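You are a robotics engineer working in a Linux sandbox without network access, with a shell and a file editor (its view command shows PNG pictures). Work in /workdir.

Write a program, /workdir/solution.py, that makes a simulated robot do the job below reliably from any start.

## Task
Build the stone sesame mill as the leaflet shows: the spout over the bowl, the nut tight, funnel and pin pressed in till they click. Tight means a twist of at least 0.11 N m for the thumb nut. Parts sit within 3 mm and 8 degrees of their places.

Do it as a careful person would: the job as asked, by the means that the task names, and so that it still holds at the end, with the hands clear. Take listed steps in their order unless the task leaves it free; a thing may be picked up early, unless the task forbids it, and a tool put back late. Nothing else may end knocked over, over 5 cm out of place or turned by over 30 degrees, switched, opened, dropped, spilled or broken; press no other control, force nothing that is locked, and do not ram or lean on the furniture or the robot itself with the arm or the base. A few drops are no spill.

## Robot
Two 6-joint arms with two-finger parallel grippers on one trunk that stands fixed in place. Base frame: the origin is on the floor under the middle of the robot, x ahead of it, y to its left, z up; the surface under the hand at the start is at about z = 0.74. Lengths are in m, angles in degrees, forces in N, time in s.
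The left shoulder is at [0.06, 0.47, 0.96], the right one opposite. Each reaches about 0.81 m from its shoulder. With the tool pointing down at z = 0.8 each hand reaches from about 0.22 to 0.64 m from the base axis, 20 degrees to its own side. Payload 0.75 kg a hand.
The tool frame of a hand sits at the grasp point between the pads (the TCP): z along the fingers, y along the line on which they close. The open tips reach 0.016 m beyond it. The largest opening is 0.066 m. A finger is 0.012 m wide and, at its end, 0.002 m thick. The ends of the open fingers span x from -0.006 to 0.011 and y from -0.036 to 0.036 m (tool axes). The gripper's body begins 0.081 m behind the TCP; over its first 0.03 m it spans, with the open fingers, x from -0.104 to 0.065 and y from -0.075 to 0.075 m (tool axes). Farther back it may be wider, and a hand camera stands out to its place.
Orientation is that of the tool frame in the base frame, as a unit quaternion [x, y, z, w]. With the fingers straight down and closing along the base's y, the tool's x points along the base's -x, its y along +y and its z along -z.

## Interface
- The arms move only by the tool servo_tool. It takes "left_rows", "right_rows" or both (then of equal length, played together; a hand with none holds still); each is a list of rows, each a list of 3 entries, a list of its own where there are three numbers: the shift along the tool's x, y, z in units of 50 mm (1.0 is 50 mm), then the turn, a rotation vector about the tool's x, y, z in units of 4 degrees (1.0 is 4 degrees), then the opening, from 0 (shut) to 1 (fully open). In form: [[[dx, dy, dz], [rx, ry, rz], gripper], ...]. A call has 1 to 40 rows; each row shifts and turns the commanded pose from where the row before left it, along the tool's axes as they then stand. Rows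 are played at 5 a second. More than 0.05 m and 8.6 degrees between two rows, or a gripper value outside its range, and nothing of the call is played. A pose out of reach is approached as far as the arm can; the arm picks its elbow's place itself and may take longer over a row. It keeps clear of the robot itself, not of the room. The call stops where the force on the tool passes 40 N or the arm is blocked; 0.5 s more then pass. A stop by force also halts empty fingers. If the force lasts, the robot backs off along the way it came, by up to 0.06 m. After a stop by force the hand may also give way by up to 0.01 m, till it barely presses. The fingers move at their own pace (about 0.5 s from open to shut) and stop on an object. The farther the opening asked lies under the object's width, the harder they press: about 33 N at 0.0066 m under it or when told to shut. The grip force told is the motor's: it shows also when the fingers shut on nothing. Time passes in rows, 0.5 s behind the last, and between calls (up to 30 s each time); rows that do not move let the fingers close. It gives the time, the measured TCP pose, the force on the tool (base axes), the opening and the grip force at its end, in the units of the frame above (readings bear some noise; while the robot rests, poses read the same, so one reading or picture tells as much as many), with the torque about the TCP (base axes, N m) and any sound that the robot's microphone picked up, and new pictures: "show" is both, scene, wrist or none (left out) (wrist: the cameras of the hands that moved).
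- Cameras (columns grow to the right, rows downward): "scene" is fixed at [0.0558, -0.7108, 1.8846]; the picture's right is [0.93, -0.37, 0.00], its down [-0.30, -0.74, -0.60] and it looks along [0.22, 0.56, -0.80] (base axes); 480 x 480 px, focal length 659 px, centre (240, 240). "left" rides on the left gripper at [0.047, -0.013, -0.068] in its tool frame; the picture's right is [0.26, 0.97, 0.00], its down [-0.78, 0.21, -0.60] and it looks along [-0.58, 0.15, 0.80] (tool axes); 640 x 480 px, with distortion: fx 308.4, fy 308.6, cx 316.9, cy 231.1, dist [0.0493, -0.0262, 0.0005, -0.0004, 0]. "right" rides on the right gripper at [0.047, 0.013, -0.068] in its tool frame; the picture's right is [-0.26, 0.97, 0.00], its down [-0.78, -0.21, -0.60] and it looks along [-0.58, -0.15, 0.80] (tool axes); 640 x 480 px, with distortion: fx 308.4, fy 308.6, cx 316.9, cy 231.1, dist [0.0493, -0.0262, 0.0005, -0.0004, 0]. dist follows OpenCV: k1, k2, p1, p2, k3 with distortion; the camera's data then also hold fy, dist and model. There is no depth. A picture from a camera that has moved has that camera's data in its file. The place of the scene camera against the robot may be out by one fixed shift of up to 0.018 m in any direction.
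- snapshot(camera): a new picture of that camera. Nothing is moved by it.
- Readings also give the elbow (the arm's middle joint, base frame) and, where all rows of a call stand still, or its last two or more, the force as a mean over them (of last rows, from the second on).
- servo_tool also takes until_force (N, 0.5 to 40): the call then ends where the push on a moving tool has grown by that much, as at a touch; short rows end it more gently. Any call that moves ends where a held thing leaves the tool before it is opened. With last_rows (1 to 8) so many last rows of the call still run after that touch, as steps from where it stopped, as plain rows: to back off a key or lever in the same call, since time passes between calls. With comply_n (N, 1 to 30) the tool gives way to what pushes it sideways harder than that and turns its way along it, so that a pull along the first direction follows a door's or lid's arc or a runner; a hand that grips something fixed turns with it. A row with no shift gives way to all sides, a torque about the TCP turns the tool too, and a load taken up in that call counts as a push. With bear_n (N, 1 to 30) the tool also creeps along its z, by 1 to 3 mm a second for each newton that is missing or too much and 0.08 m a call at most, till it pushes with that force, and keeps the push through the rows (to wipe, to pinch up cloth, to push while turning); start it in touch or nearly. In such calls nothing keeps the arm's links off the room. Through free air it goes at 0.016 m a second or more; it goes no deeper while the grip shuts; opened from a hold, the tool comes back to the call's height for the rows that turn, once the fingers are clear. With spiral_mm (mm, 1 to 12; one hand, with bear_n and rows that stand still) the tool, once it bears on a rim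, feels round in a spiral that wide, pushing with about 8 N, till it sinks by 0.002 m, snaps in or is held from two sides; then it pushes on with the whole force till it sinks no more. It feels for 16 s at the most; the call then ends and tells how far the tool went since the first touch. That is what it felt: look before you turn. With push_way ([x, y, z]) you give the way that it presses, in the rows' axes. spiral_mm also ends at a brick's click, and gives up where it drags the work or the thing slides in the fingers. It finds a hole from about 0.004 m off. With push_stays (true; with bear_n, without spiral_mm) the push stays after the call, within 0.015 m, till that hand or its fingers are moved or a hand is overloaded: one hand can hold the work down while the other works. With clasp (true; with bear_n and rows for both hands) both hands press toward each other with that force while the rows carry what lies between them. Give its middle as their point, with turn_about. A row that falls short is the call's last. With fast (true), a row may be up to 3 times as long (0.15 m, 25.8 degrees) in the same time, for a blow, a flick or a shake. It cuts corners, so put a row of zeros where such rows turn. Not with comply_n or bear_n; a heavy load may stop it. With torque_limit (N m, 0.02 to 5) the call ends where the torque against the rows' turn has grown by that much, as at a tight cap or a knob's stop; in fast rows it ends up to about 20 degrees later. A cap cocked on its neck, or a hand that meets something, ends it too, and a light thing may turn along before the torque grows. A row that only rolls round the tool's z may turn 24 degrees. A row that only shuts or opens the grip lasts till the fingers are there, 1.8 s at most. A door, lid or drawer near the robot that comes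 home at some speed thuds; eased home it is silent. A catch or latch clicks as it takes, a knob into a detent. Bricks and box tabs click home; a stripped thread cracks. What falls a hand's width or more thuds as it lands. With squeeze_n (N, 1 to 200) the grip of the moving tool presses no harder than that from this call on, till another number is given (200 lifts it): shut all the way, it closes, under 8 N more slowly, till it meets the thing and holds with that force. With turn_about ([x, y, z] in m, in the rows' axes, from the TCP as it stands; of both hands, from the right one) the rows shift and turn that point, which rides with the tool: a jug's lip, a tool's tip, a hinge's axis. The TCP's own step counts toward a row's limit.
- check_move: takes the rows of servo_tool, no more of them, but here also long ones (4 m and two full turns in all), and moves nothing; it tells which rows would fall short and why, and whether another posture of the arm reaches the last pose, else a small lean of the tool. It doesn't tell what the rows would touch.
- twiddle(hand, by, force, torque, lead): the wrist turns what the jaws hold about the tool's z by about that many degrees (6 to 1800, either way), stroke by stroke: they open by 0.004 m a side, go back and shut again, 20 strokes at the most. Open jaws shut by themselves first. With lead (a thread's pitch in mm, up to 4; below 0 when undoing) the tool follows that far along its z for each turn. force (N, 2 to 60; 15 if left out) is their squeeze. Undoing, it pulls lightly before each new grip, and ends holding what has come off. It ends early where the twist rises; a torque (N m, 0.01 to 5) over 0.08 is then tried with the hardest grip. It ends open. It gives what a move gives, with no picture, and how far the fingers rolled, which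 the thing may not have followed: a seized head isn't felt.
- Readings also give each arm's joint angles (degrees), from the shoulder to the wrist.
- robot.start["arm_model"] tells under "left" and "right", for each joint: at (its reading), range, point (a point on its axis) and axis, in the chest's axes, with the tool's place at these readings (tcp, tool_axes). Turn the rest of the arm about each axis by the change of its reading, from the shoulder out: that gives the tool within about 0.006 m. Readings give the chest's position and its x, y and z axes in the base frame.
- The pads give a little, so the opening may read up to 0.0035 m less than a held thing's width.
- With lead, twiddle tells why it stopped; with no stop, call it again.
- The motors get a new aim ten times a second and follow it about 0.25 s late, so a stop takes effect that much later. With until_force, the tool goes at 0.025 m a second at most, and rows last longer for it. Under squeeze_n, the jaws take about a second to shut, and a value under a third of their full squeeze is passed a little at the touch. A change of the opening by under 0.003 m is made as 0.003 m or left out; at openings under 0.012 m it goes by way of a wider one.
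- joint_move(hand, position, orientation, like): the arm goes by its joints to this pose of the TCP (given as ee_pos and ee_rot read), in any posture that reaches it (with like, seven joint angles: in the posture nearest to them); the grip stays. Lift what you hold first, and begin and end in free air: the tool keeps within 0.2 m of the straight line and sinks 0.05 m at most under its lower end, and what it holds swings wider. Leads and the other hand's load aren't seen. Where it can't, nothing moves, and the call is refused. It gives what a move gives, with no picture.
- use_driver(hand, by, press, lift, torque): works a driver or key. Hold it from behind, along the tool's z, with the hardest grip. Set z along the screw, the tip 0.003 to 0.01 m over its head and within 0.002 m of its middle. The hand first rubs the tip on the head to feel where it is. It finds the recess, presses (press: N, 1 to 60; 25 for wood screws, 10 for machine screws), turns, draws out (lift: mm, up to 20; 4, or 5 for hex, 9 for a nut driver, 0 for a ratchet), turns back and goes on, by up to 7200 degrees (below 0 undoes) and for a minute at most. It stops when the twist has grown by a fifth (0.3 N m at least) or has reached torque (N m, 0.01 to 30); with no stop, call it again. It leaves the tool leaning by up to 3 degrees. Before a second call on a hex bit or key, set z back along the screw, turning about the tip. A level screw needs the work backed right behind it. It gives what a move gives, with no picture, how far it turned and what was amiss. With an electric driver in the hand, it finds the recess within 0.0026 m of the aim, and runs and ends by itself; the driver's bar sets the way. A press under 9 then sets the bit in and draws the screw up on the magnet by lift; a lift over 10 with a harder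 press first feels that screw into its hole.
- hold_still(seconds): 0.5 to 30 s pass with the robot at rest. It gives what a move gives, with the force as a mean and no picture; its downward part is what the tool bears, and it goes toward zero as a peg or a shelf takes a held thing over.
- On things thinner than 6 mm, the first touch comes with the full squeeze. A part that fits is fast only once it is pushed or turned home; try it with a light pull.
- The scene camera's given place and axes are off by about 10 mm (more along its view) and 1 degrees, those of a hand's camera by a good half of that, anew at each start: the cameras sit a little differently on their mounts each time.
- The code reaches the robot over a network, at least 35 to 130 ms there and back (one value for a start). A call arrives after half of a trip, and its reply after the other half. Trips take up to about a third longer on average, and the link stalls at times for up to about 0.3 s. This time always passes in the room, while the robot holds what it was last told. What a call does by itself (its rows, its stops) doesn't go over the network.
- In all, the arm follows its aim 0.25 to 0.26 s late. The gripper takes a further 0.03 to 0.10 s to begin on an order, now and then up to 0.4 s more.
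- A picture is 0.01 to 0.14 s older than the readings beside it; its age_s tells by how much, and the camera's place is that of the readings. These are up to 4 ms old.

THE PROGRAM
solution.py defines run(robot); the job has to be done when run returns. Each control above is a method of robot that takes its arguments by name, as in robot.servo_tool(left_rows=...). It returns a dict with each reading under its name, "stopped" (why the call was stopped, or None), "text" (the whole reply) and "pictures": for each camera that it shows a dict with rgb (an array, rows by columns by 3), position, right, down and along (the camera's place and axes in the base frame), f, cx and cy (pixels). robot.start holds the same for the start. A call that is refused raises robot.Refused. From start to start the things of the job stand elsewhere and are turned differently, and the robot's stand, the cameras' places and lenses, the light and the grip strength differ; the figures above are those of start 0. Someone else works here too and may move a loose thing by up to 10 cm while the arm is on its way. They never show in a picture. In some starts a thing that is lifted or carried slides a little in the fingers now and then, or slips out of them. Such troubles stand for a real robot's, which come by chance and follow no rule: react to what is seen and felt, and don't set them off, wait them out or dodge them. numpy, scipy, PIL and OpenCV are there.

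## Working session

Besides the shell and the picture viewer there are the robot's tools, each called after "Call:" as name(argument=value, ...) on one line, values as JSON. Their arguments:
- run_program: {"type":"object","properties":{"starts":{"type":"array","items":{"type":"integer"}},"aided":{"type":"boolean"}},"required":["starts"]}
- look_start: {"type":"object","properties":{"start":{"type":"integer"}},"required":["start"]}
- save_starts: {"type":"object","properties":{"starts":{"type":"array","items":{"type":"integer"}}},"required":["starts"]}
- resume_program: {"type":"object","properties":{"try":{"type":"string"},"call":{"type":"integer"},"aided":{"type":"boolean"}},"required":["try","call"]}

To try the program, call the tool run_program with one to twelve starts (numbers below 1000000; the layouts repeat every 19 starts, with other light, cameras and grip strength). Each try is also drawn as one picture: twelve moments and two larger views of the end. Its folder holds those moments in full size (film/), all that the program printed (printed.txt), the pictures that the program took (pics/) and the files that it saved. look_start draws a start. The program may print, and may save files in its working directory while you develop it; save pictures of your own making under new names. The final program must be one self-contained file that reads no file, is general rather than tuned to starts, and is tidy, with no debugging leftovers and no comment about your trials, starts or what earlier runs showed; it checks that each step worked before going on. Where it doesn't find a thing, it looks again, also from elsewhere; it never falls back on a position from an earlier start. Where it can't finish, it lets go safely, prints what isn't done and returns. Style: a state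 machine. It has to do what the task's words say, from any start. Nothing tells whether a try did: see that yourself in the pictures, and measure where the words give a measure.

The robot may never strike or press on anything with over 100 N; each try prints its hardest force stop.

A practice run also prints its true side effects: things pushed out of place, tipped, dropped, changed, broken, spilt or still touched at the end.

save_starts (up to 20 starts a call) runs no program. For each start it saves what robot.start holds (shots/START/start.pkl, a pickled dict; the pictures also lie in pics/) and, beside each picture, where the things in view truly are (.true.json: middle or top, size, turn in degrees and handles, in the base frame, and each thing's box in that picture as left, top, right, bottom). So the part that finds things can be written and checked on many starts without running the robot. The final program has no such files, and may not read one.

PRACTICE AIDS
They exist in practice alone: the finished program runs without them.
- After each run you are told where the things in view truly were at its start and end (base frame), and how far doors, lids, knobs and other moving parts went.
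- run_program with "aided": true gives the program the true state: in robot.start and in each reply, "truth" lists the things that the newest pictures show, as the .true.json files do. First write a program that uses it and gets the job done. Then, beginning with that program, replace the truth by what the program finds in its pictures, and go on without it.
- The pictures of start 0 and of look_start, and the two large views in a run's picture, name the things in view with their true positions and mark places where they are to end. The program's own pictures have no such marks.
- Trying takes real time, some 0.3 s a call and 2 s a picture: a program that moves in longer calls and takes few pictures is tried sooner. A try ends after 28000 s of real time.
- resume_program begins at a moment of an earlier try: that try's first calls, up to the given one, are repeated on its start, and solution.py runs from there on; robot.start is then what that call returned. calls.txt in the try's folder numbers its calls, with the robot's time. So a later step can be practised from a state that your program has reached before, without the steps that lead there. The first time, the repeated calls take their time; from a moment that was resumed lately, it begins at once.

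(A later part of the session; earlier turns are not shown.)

Call:
run_program(starts=[189,190,191,192], aided=false)

```text
start 189: the program ran to its end; ended at 1394 s after 705 calls; force stops 0; side effects: none; picture: runs/057_start189/film.png
truly, at the start (base frame, m): mill base middle [0.506, -0.049, 0.826], turned -85.0 degrees; sesame bowl middle [0.358, -0.041, 0.757], turned 140.0 degrees; catch pan middle [0.393, 0.271, 0.756], turned -86.0 degrees; furrowed millstone middle [0.584, 0.382, 0.765], turned -88.0 degrees; runner stone middle [0.556, 0.208, 0.769], turned -1.0 degrees; brass collar middle [0.349, -0.517, 0.746], turned 124.0 degrees; wooden grip middle [0.485, -0.397, 0.771], turned -90.0 degrees; thumb nut middle [0.505, -0.223, 0.756], turned -157.0 degrees; copper funnel middle [0.529, -0.476, 0.752], turned -87.0 degrees; handle pin middle [0.491, -0.354, 0.756], turned -169.0 degrees; mill fittings board middle [0.455, -0.315, 0.751], turned -90.0 degrees; millstone board middle [0.445, 0.264, 0.744], turned -86.0 degrees
truly, at the end (base frame, m): mill base middle [0.506, -0.048, 0.826], turned -85.0 degrees; sesame bowl middle [0.512, -0.123, 0.779], turned -135.0 degrees; catch pan middle [0.504, -0.027, 0.814], turned -84.0 degrees; furrowed millstone middle [0.503, -0.013, 0.838], turned -88.0 degrees; runner stone middle [0.502, -0.014, 0.865], turned -83.0 degrees; brass collar middle [0.503, -0.013, 0.892], turned -68.0 degrees; wooden grip middle [0.507, -0.049, 0.899], turned -96.0 degrees; thumb nut middle [0.502, -0.013, 0.907], turned -156.0 degrees; copper funnel middle [0.498, 0.022, 0.882], turned -155.0 degrees; handle pin middle [0.507, -0.05, 0.888], turned -47.0 degrees; mill fittings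 board middle [0.454, -0.315, 0.751], turned -90.0 degrees; millstone board middle [0.445, 0.264, 0.744], turned -86.0 degrees
Trouble in step PICK (handle pin): the fingers missed the handle pin
Trouble in step PICK (handle pin): the fingers missed the handle pin
Trouble in step PLAN (handle pin): no grasp takes the handle pin to its place
Trouble in step PICK (handle pin): the fingers missed the handle pin
The mill is built. The thumb nut bore 0.18 N m; funnel and pin clicked.

start 190: the program ran to its end; ended at 1403 s after 703 calls; force stops 0; side effects: none; picture: runs/057_start190/film.png
truly, at the start (base frame, m): mill base middle [0.434, 0.055, 0.826], turned 173.0 degrees; sesame bowl middle [0.37, -0.089, 0.765], turned 14.0 degrees; catch pan middle [0.354, 0.315, 0.756], turned -83.0 degrees; furrowed millstone middle [0.513, 0.457, 0.765], turned -128.0 degrees; runner stone middle [0.54, 0.243, 0.769], turned 79.0 degrees; brass collar middle [0.296, -0.295, 0.754], turned 95.0 degrees; wooden grip middle [0.44, -0.283, 0.771], turned -93.0 degrees; thumb nut middle [0.466, -0.376, 0.748], turned 66.0 degrees; copper funnel middle [0.613, -0.072, 0.752], turned -142.0 degrees; handle pin middle [0.461, -0.153, 0.756], turned 61.0 degrees; mill fittings board middle [0.414, -0.2, 0.751], turned -93.0 degrees; millstone board middle [0.436, 0.316, 0.744], turned -89.0 degrees; sesame mill leaflet middle [0.75, 0.044, 0.873], turned -91.0 degrees
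truly, at the end (base frame, m): mill base middle [0.434, 0.055, 0.826], turned 173.0 degrees; sesame bowl middle [0.36, 0.063, 0.779], turned 109.0 degrees; catch pan middle [0.455, 0.052, 0.814], turned 173.0 degrees; furrowed millstone middle [0.468, 0.05, 0.838], turned -94.0 degrees; runner stone middle [0.468, 0.05, 0.865], turned 174.0 degrees; brass collar middle [0.469, 0.05, 0.892], turned -167.0 degrees; wooden grip middle [0.432, 0.054, 0.899], turned -127.0 degrees; thumb nut middle [0.468, 0.05, 0.907], turned -137.0 degrees; copper funnel middle [0.504, 0.046, 0.882], turned 134.0 degrees; handle pin middle [0.433, 0.054, 0.888], turned 93.0 degrees; millstone board middle [0.436, 0.316, 0.744], turned -89.0 degrees; mill fittings board middle [0.413, -0.2, 0.751], turned -93.0 degrees; blue tea bowl middle [0.423, -0.638, 0.763], turned -90.0 degrees
The mill is built. The thumb nut bore 0.30 N m; funnel and pin clicked.

start 191: the program ran to its end; ended at 1257 s after 669 calls; force stops 0; side effects: none; picture: runs/057_start191/film.png
truly, at the start (base frame, m): mill base middle [0.512, -0.094, 0.826], turned -96.0 degrees; sesame bowl middle [0.583, -0.271, 0.765], turned 120.0 degrees; catch pan middle [0.413, 0.204, 0.756], turned 107.0 degrees; furrowed millstone middle [0.616, 0.358, 0.765], turned -82.0 degrees; runner stone middle [0.566, 0.157, 0.769], turned -86.0 degrees; brass collar middle [0.521, -0.591, 0.746], turned -111.0 degrees; wooden grip middle [0.489, -0.429, 0.771], turned 10.0 degrees; thumb nut middle [0.399, -0.543, 0.748], turned 174.0 degrees; copper funnel middle [0.499, -0.277, 0.76], turned 89.0 degrees; handle pin middle [0.535, -0.377, 0.776], turned -90.0 degrees; millstone board middle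 [0.486, 0.214, 0.744], turned -86.0 degrees; mill fittings board middle [0.505, -0.365, 0.751], turned -90.0 degrees
truly, at the end (base frame, m): mill base middle [0.512, -0.094, 0.826], turned -96.0 degrees; sesame bowl middle [0.505, -0.168, 0.779], turned 23.0 degrees; catch pan middle [0.514, -0.073, 0.814], turned -97.0 degrees; furrowed millstone middle [0.516, -0.059, 0.838], turned -100.0 degrees; runner stone middle [0.516, -0.059, 0.865], turned -97.0 degrees; brass collar middle [0.516, -0.059, 0.892], turned 15.0 degrees; wooden grip middle [0.511, -0.096, 0.899], turned -4.0 degrees; thumb nut middle [0.516, -0.059, 0.907], turned 146.0 degrees; copper funnel middle [0.52, -0.024, 0.882], turned 172.0 degrees; handle pin middle [0.511, -0.095, 0.888], turned -126.0 degrees; mill fittings board middle [0.504, -0.365, 0.751], turned -90.0 degrees; millstone board middle [0.486, 0.214, 0.744], turned -86.0 degrees
The mill is built. The thumb nut bore 0.19 N m; funnel and pin clicked.

start 192: the program ran to its end; ended at 1251 s after 668 calls; force stops 0; side effects: none; picture: runs/057_start192/film.png
truly, at the start (base frame, m): mill base middle [0.523, 0.019, 0.826], turned -94.0 degrees; sesame bowl middle [0.388, 0.13, 0.757], turned -83.0 degrees; catch pan middle [0.439, 0.331, 0.756], turned -91.0 degrees; furrowed millstone middle [0.609, 0.409, 0.766], turned -156.0 degrees; runner stone middle [0.566, 0.256, 0.769], turned -91.0 degrees; brass collar middle [0.365, -0.326, 0.754], turned -173.0 degrees; wooden grip middle [0.465, -0.35, 0.771], turned -155.0 degrees; thumb nut middle [0.348, 0.015, 0.748], turned -62.0 degrees; copper funnel middle [0.577, -0.16, 0.76], turned 136.0 degrees; handle pin middle [0.477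, -0.297, 0.756], turned -136.0 degrees; millstone board middle [0.491, 0.319, 0.744], turned -91.0 degrees; mill fittings board middle [0.496, -0.274, 0.751], turned -89.0 degrees
truly, at the end (base frame, m): mill base middle [0.523, 0.019, 0.826], turned -94.0 degrees; sesame bowl middle [0.517, -0.055, 0.779], turned -128.0 degrees; catch pan middle [0.524, 0.039, 0.814], turned -94.0 degrees; furrowed millstone middle [0.525, 0.054, 0.838], turned 173.0 degrees; runner stone middle [0.525, 0.054, 0.865], turned -94.0 degrees; brass collar middle [0.525, 0.054, 0.892], turned -93.0 degrees; wooden grip middle [0.522, 0.018, 0.899], turned -158.0 degrees; thumb nut middle [0.525, 0.054, 0.907], turned 8.0 degrees; copper funnel middle [0.527, 0.09, 0.882], turned -7.0 degrees; handle pin middle [0.522, 0.018, 0.888], turned -177.0 degrees; millstone board middle [0.491, 0.319, 0.744], turned -91.0 degrees; mill fittings board middle [0.496, -0.274, 0.751], turned -89.0 degrees
The mill is built. The thumb nut bore 0.18 N m; funnel and pin clicked.
```

Call:
run_program(starts=[193,194,195,196,197,198], aided=false)

```text
start 193: the program ran to its end; ended at 1341 s after 682 calls; force stops 0; side effects: none; picture: runs/058_start193/film.png
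truly, at the start (base frame, m): mill base middle [0.42, 0.008, 0.826], turned -89.0 degrees; sesame bowl middle [0.26, 0.041, 0.757], turned -34.0 degrees; catch pan middle [0.325, 0.344, 0.756], turned -91.0 degrees; furrowed millstone middle [0.533, 0.381, 0.764], turned -166.0 degrees; runner stone middle [0.491, 0.231, 0.769], turned 93.0 degrees; brass collar middle [0.484, -0.178, 0.754], turned 14.0 degrees; wooden grip middle [0.454, -0.367, 0.771], turned 6.0 degrees; thumb nut middle [0.272, -0.042, 0.748], turned 12.0 degrees; copper funnel middle [0.27, -0.095, 0.752], turned 47.0 degrees; handle pin middle [0.379, -0.287, 0.756], turned -44.0 degrees; millstone board middle [0.376, 0.332, 0.744], turned -91.0 degrees; mill fittings board middle [0.405, -0.265, 0.751], turned -90.0 degrees; sesame mill leaflet middle [0.693, 0.034, 0.873], turned -96.0 degrees
truly, at the end (base frame, m): mill base middle [0.42, 0.008, 0.826], turned -89.0 degrees; sesame bowl middle [0.423, -0.067, 0.779], turned 165.0 degrees; catch pan middle [0.42, 0.029, 0.814], turned -89.0 degrees; furrowed millstone middle [0.42, 0.043, 0.838], turned 178.0 degrees; runner stone middle [0.42, 0.043, 0.865], turned -88.0 degrees; brass collar middle [0.42, 0.043, 0.892], turned -75.0 degrees; wooden grip middle [0.422, 0.008, 0.899], turned -20.0 degrees; thumb nut middle [0.42, 0.043, 0.907], turned 16.0 degrees; copper funnel middle [0.418, 0.079, 0.882], turned -173.0 degrees; handle pin middle [0.421, 0.008, 0.888], turned -132.0 degrees; millstone board middle [0.376, 0.332, 0.744], turned -91.0 degrees; mill fittings board middle [0.405, -0.265, 0.751], turned -90.0 degrees; blue tea bowl middle [0.373, -0.688, 0.763], turned -90.0 degrees
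The mill is built. The thumb nut bore 0.19 N m; funnel and pin clicked.

start 194: the program ran to its end; ended at 1186 s after 620 calls; force stops 0; side effects: none; picture: runs/058_start194/film.png
truly, at the start (base frame, m): mill base middle [0.454, 0.062, 0.826], turned -99.0 degrees; sesame bowl middle [0.372, -0.397, 0.757], turned -169.0 degrees; catch pan middle [0.385, 0.338, 0.756], turned -8.0 degrees; furrowed millstone middle [0.629, 0.502, 0.764], turned 23.0 degrees; runner stone middle [0.549, 0.312, 0.769], turned -92.0 degrees; brass collar middle [0.324, 0.107, 0.746], turned 102.0 degrees; wooden grip middle [0.432, -0.309, 0.771], turned -22.0 degrees; thumb nut middle [0.336, -0.139, 0.756], turned -48.0 degrees; copper funnel middle [0.361, -0.225, 0.76], turned -111.0 degrees; handle pin middle [0.411, -0.151, 0.756], turned -120.0 degrees; mill fittings board middle [0.449, -0.208, 0.751], turned -92.0 degrees; millstone board middle [0.476, 0.377, 0.744], turned -92.0 degrees
truly, at the end (base frame, m): mill base middle [0.454, 0.062, 0.826], turned -99.0 degrees; sesame bowl middle [0.443, -0.011, 0.779], turned 157.0 degrees; catch pan middle [0.458, 0.082, 0.814], turned -98.0 degrees; furrowed millstone middle [0.459, 0.096, 0.838], turned -9.0 degrees; runner stone middle [0.46, 0.096, 0.865], turned -98.0 degrees; brass collar middle [0.459, 0.096, 0.892], turned 66.0 degrees; wooden grip middle [0.455, 0.062, 0.899], turned -49.0 degrees; thumb nut middle [0.459, 0.096, 0.907], turned 63.0 degrees; copper funnel middle [0.465, 0.132, 0.882], turned 170.0 degrees; handle pin middle [0.455, 0.061, 0.888], turned -157.0 degrees; millstone board middle [0.476, 0.377, 0.744], turned -92.0 degrees; blue tea bowl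 middle [0.423, -0.638, 0.763], turned -90.0 degrees; mill fittings board middle [0.449, -0.208, 0.751], turned -92.0 degrees
The mill is built. The thumb nut bore 0.18 N m; funnel and pin clicked.

start 195: the program ran to its end; ended at 1193 s after 618 calls; force stops 0; side effects: none; picture: runs/058_start195/film.png
truly, at the start (base frame, m): mill base middle [0.499, 0.062, 0.826], turned -113.0 degrees; sesame bowl middle [0.608, -0.211, 0.761], turned -47.0 degrees; catch pan middle [0.398, 0.376, 0.756], turned -77.0 degrees; furrowed millstone middle [0.535, 0.548, 0.764], turned -127.0 degrees; runner stone middle [0.539, 0.333, 0.769], turned -77.0 degrees; brass collar middle [0.315, -0.103, 0.752], turned 95.0 degrees; wooden grip middle [0.43, -0.311, 0.771], turned -170.0 degrees; thumb nut middle [0.425, -0.374, 0.748], turned 68.0 degrees; copper funnel middle [0.296, -0.018, 0.752], turned 118.0 degrees; handle pin middle [0.434, -0.162, 0.756], turned -130.0 degrees; mill fittings board middle [0.455, -0.215, 0.751], turned -90.0 degrees; millstone board middle [0.451, 0.377, 0.744], turned -77.0 degrees
truly, at the end (base frame, m): mill base middle [0.499, 0.062, 0.826], turned -113.0 degrees; sesame bowl middle [0.469, -0.007, 0.779], turned -19.0 degrees; catch pan middle [0.507, 0.082, 0.814], turned -113.0 degrees; furrowed millstone middle [0.513, 0.094, 0.838], turned -110.0 degrees; runner stone middle [0.512, 0.095, 0.865], turned -113.0 degrees; brass collar middle [0.512, 0.094, 0.892], turned 161.0 degrees; wooden grip middle [0.498, 0.062, 0.899], turned -173.0 degrees; thumb nut middle [0.513, 0.094, 0.907], turned 45.0 degrees; copper funnel middle [0.526, 0.128, 0.882], turned -11.0 degrees; handle pin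 middle [0.498, 0.062, 0.888], turned 176.0 degrees; millstone board middle [0.451, 0.377, 0.744], turned -77.0 degrees; blue tea bowl middle [0.423, -0.638, 0.763], turned -90.0 degrees; mill fittings board middle [0.455, -0.215, 0.751], turned -90.0 degrees
The mill is built. The thumb nut bore 0.20 N m; funnel and pin clicked.

start 196: the program ran to its end; ended at 1234 s after 652 calls; force stops 0; side effects: none; picture: runs/058_start196/film.png
truly, at the start (base frame, m): mill base middle [0.505, -0.018, 0.826], turned -14.0 degrees; sesame bowl middle [0.504, -0.425, 0.757], turned -180.0 degrees; catch pan middle [0.43, 0.386, 0.756], turned 173.0 degrees; furrowed millstone middle [0.629, 0.439, 0.763], turned -84.0 degrees; runner stone middle [0.61, 0.264, 0.769], turned 88.0 degrees; brass collar middle [0.387, -0.439, 0.746], turned 104.0 degrees; wooden grip middle [0.472, -0.349, 0.771], turned 24.0 degrees; thumb nut middle [0.348, -0.305, 0.748], turned 76.0 degrees; copper funnel middle [0.612, -0.193, 0.76], turned 105.0 degrees; handle pin middle [0.465, -0.262, 0.756], turned 50.0 degrees; mill fittings board middle [0.505, -0.265, 0.751], turned -90.0 degrees
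truly, at the end (base frame, m): mill base middle [0.505, -0.018, 0.826], turned -14.0 degrees; sesame bowl middle [0.579, -0.036, 0.779], turned -168.0 degrees; catch pan middle [0.485, -0.013, 0.814], turned -13.0 degrees; furrowed millstone middle [0.471, -0.009, 0.838], turned -107.0 degrees; runner stone middle [0.471, -0.009, 0.865], turned -14.0 degrees; brass collar middle [0.471, -0.01, 0.892], turned -123.0 degrees; wooden grip middle [0.506, -0.017, 0.899], turned 153.0 degrees; thumb nut middle [0.471, -0.009, 0.907], turned 130.0 degrees; copper funnel middle [0.436, 0.0, 0.882], turned 105.0 degrees; handle pin middle [0.506, -0.017, 0.888], turned -65.0 degrees; mill fittings board middle [0.505, -0.265, 0.751], turned -90.0 degrees; millstone board middle [0.513, 0.285, 0.744], turned -91.0 degrees
The mill is built. The thumb nut bore 0.19 N m; funnel and pin clicked.

start 197: the program ran to its end; ended at 1181 s after 610 calls; force stops 0; side effects: none; picture: runs/058_start197/film.png
truly, at the start (base frame, m): mill base middle [0.469, 0.069, 0.826], turned -92.0 degrees; sesame bowl middle [0.363, -0.228, 0.765], turned -82.0 degrees; catch pan middle [0.365, 0.318, 0.756], turned -88.0 degrees; furrowed millstone middle [0.562, 0.469, 0.766], turned -177.0 degrees; runner stone middle [0.549, 0.3, 0.769], turned -89.0 degrees; brass collar middle [0.53, -0.343, 0.752], turned 94.0 degrees; wooden grip middle [0.507, -0.296, 0.771], turned -89.0 degrees; thumb nut middle [0.398, -0.348, 0.753], turned 5.0 degrees; copper funnel middle [0.483, -0.379, 0.752], turned 119.0 degrees; handle pin middle [0.47, -0.198, 0.756], turned 73.0 degrees; mill fittings board middle [0.476, -0.215, 0.751], turned -89.0 degrees; millstone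 board middle [0.472, 0.36, 0.744], turned -89.0 degrees
truly, at the end (base frame, m): mill base middle [0.469, 0.069, 0.826], turned -92.0 degrees; sesame bowl middle [0.467, -0.007, 0.779], turned -39.0 degrees; catch pan middle [0.469, 0.09, 0.814], turned -91.0 degrees; furrowed millstone middle [0.47, 0.104, 0.838], turned 88.0 degrees; runner stone middle [0.47, 0.104, 0.865], turned -91.0 degrees; brass collar middle [0.47, 0.104, 0.892], turned -160.0 degrees; wooden grip middle [0.468, 0.068, 0.899], turned -103.0 degrees; thumb nut middle [0.47, 0.104, 0.907], turned 154.0 degrees; copper funnel middle [0.471, 0.14, 0.882], turned 34.0 degrees; handle pin middle [0.468, 0.068, 0.888], turned -152.0 degrees; millstone board middle [0.472, 0.36, 0.744], turned -89.0 degrees; mill fittings board middle [0.476, -0.215, 0.751], turned -89.0 degrees
The mill is built. The thumb nut bore 0.23 N m; funnel and pin clicked.

start 198: the program ran to its end; ended at 1270 s after 676 calls; force stops 0; side effects: none; picture: runs/058_start198/film.png
truly, at the start (base frame, m): mill base middle [0.462, -0.03, 0.826], turned 167.0 degrees; sesame bowl middle [0.346, -0.261, 0.765], turned -137.0 degrees; catch pan middle [0.376, 0.28, 0.756], turned -82.0 degrees; furrowed millstone middle [0.53, 0.411, 0.766], turned -68.0 degrees; runner stone middle [0.513, 0.226, 0.769], turned -82.0 degrees; brass collar middle [0.53, -0.257, 0.754], turned 71.0 degrees; wooden grip middle [0.507, -0.384, 0.771], turned 80.0 degrees; thumb nut middle [0.38, -0.353, 0.756], turned -74.0 degrees; copper funnel middle [0.344, -0.424, 0.76], turned -30.0 degrees; handle pin middle [0.46, -0.366, 0.756], turned 11.0 degrees; mill fittings board middle [0.456,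 -0.319, 0.751], turned -83.0 degrees; millstone board middle [0.429, 0.277, 0.744], turned -82.0 degrees
truly, at the end (base frame, m): mill base middle [0.462, -0.03, 0.826], turned 167.0 degrees; sesame bowl middle [0.388, -0.013, 0.779], turned -72.0 degrees; catch pan middle [0.483, -0.035, 0.814], turned 168.0 degrees; furrowed millstone middle [0.496, -0.037, 0.838], turned -106.0 degrees; runner stone middle [0.496, -0.037, 0.865], turned 169.0 degrees; brass collar middle [0.496, -0.037, 0.892], turned 29.0 degrees; wooden grip middle [0.463, -0.029, 0.899], turned 64.0 degrees; thumb nut middle [0.496, -0.037, 0.907], turned 34.0 degrees; copper funnel middle [0.532, -0.044, 0.882], turned 95.0 degrees; handle pin middle [0.462, -0.029, 0.888], turned -179.0 degrees; millstone board middle [0.429, 0.277, 0.744], turned -82.0 degrees; mill fittings board middle [0.456, -0.319, 0.751], turned -83.0 degrees
The mill is built. The thumb nut bore 0.18 N m; funnel and pin clicked.
```

```bash
cd /workdir && cmp solution.py w/final_v4.py && echo final; grep -n "DEV\|truth\|open(\|pickle" solution.py | head
```

```text
final
```

```bash
cd /workdir && cat > /tmp/m.py <<'EOF'
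import numpy as np
# base xy,yaw | bowl | pan xy,yaw | bed | runner xy,yaw | collar | grip | nut | funnel | pin   (mm)
D={189:[(506,-48,-85),(512,-123),(504,-27,-84),(503,-13),(502,-14,-83),(503,-13),(507,-49),(502,-13),(498,22),(507,-50)],
190:[(434,55,173),(360,63),(455,52,173),(468,50),(468,50,174),(469,50),(432,54),(468,50),(504,46),(433,54)],
191:[(512,-94,-96),(505,-168),(514,-73,-97),(516,-59),(516,-59,-97),(516,-59),(511,-96),(516,-59),(520,-24),(511,-95)],
192:[(523,19,-94),(517,-55),(524,39,-94),(525,54),(525,54,-94),(525,54),(522,18),(525,54),(527,90),(522,18)],
193:[(420,8,-89),(423,-67),(420,29,-89),(420,43),(420,43,-88),(420,43),(422,8),(420,43),(418,79),(421,8)],
194:[(454,62,-99),(443,-11),(458,82,-98),(459,96),(460,96,-98),(459,96),(455,62),(459,96),(465,132),(455,61)],
195:[(499,62,-113),(469,-7),(507,82,-113),(513,94),(512,95,-113),(512,94),(498,62),(513,94),(526,128),(498,62)],
196:[(505,-18,-14),(579,-36),(485,-13,-13),(471,-9),(471,-9,-14),(471,-10),(506,-17),(471,-9),(436,0),(506,-17)],
197:[(469,69,-92),(467,-7),(469,90,-91),(470,104),(470,104,-91),(470,104),(468,68),(470,104),(471,140),(468,68)],
198:[(462,-30,167),(388,-13),(483,-35,168),(496,-37),(496,-37,169),(496,-37),(463,-29),(496,-37),(532,-44),(462,-29)]}
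off=[75,-21,-35,-35,-35,1,-35,-71,1]
for s,r in D.items():
    b=np.array(r[0][:2]); u=np.array([np.cos(np.radians(r[0][2])),np.sin(np.radians(r[0][2]))])
    print(s,[round(float(np.linalg.norm(np.array(p[:2])-b-o*u)),1) for p,o in zip(r[1:],off)],'pan/runner turn',r[2][2]-r[0][2],r[4][2]-r[0][2])
EOF
python /tmp/m.py
```

```text
189 [0.6, 0.2, 0.1, 1.3, 0.1, 0.9, 1.0, 2.0, 1.4] pan/runner turn 1 2
190 [1.2, 0.5, 1.0, 1.0, 0.8, 1.5, 1.0, 0.6, 1.1] pan/runner turn 0 1
191 [1.0, 0.2, 0.4, 0.4, 0.4, 1.3, 0.4, 0.8, 0.9] pan/runner turn -1 -1
192 [1.1, 1.1, 0.4, 0.4, 0.4, 0.9, 0.4, 1.0, 0.9] pan/runner turn 0 0
193 [1.7, 0.4, 0.6, 0.6, 0.6, 2.2, 0.6, 0.8, 1.4] pan/runner turn 0 1
194 [1.3, 1.0, 0.7, 0.8, 0.7, 1.5, 0.7, 0.2, 1.2] pan/runner turn 1 1
195 [0.7, 0.7, 0.4, 1.0, 0.7, 1.1, 0.4, 1.0, 1.1] pan/runner turn 0 0
196 [1.2, 0.4, 0.5, 0.5, 0.5, 1.2, 0.5, 0.8, 1.2] pan/runner turn 1 0
197 [1.2, 0.7, 0.2, 0.2, 0.2, 1.0, 0.2, 0.5, 1.0] pan/runner turn 1 1
198 [0.9, 0.6, 0.9, 0.9, 0.9, 2.1, 0.9, 2.1, 1.2] pan/runner turn 1 2
```

View /workdir/runs/057_start189/film.png

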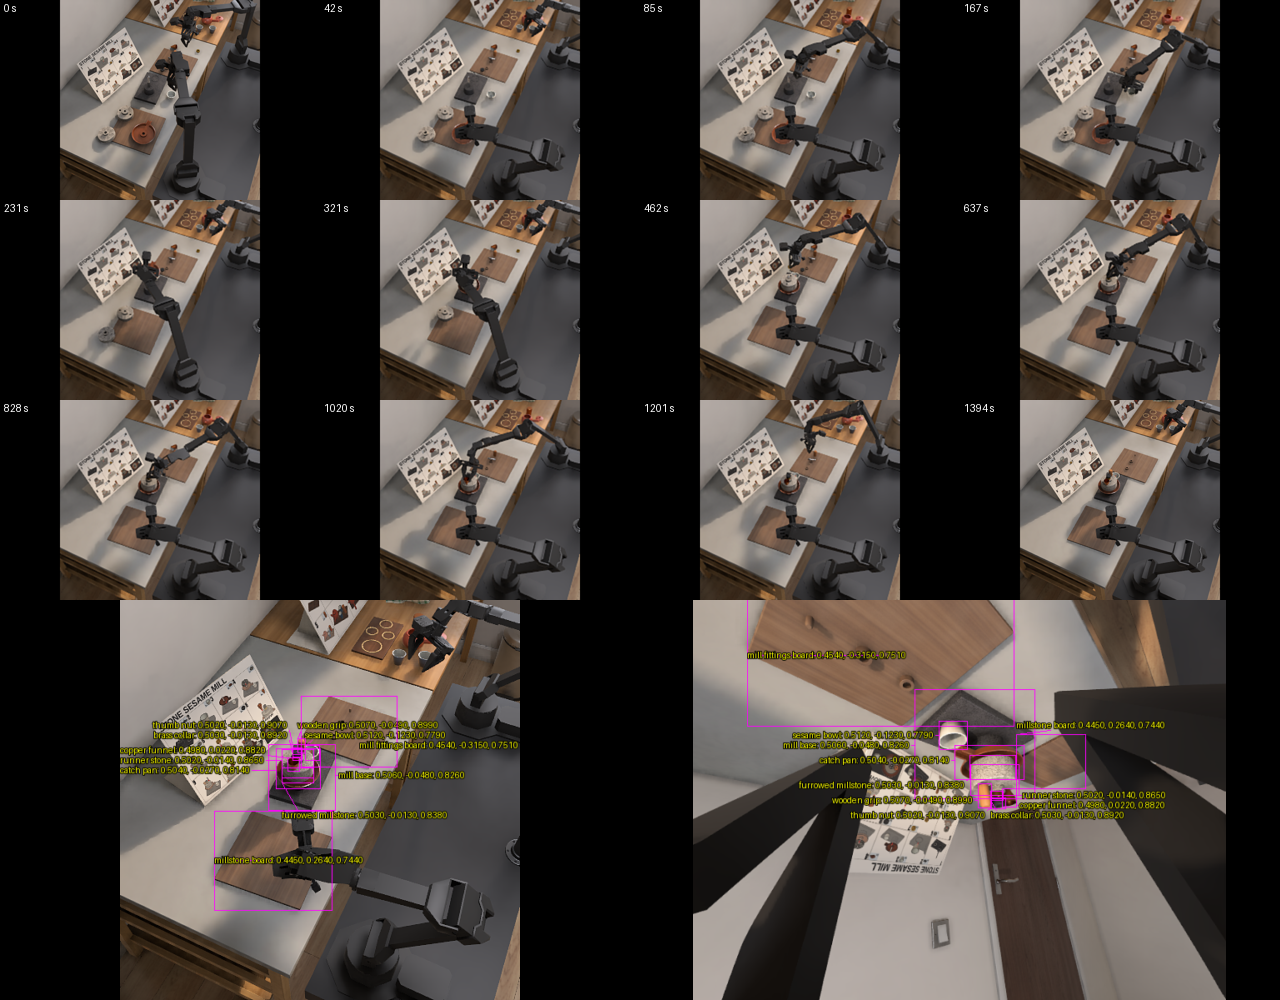

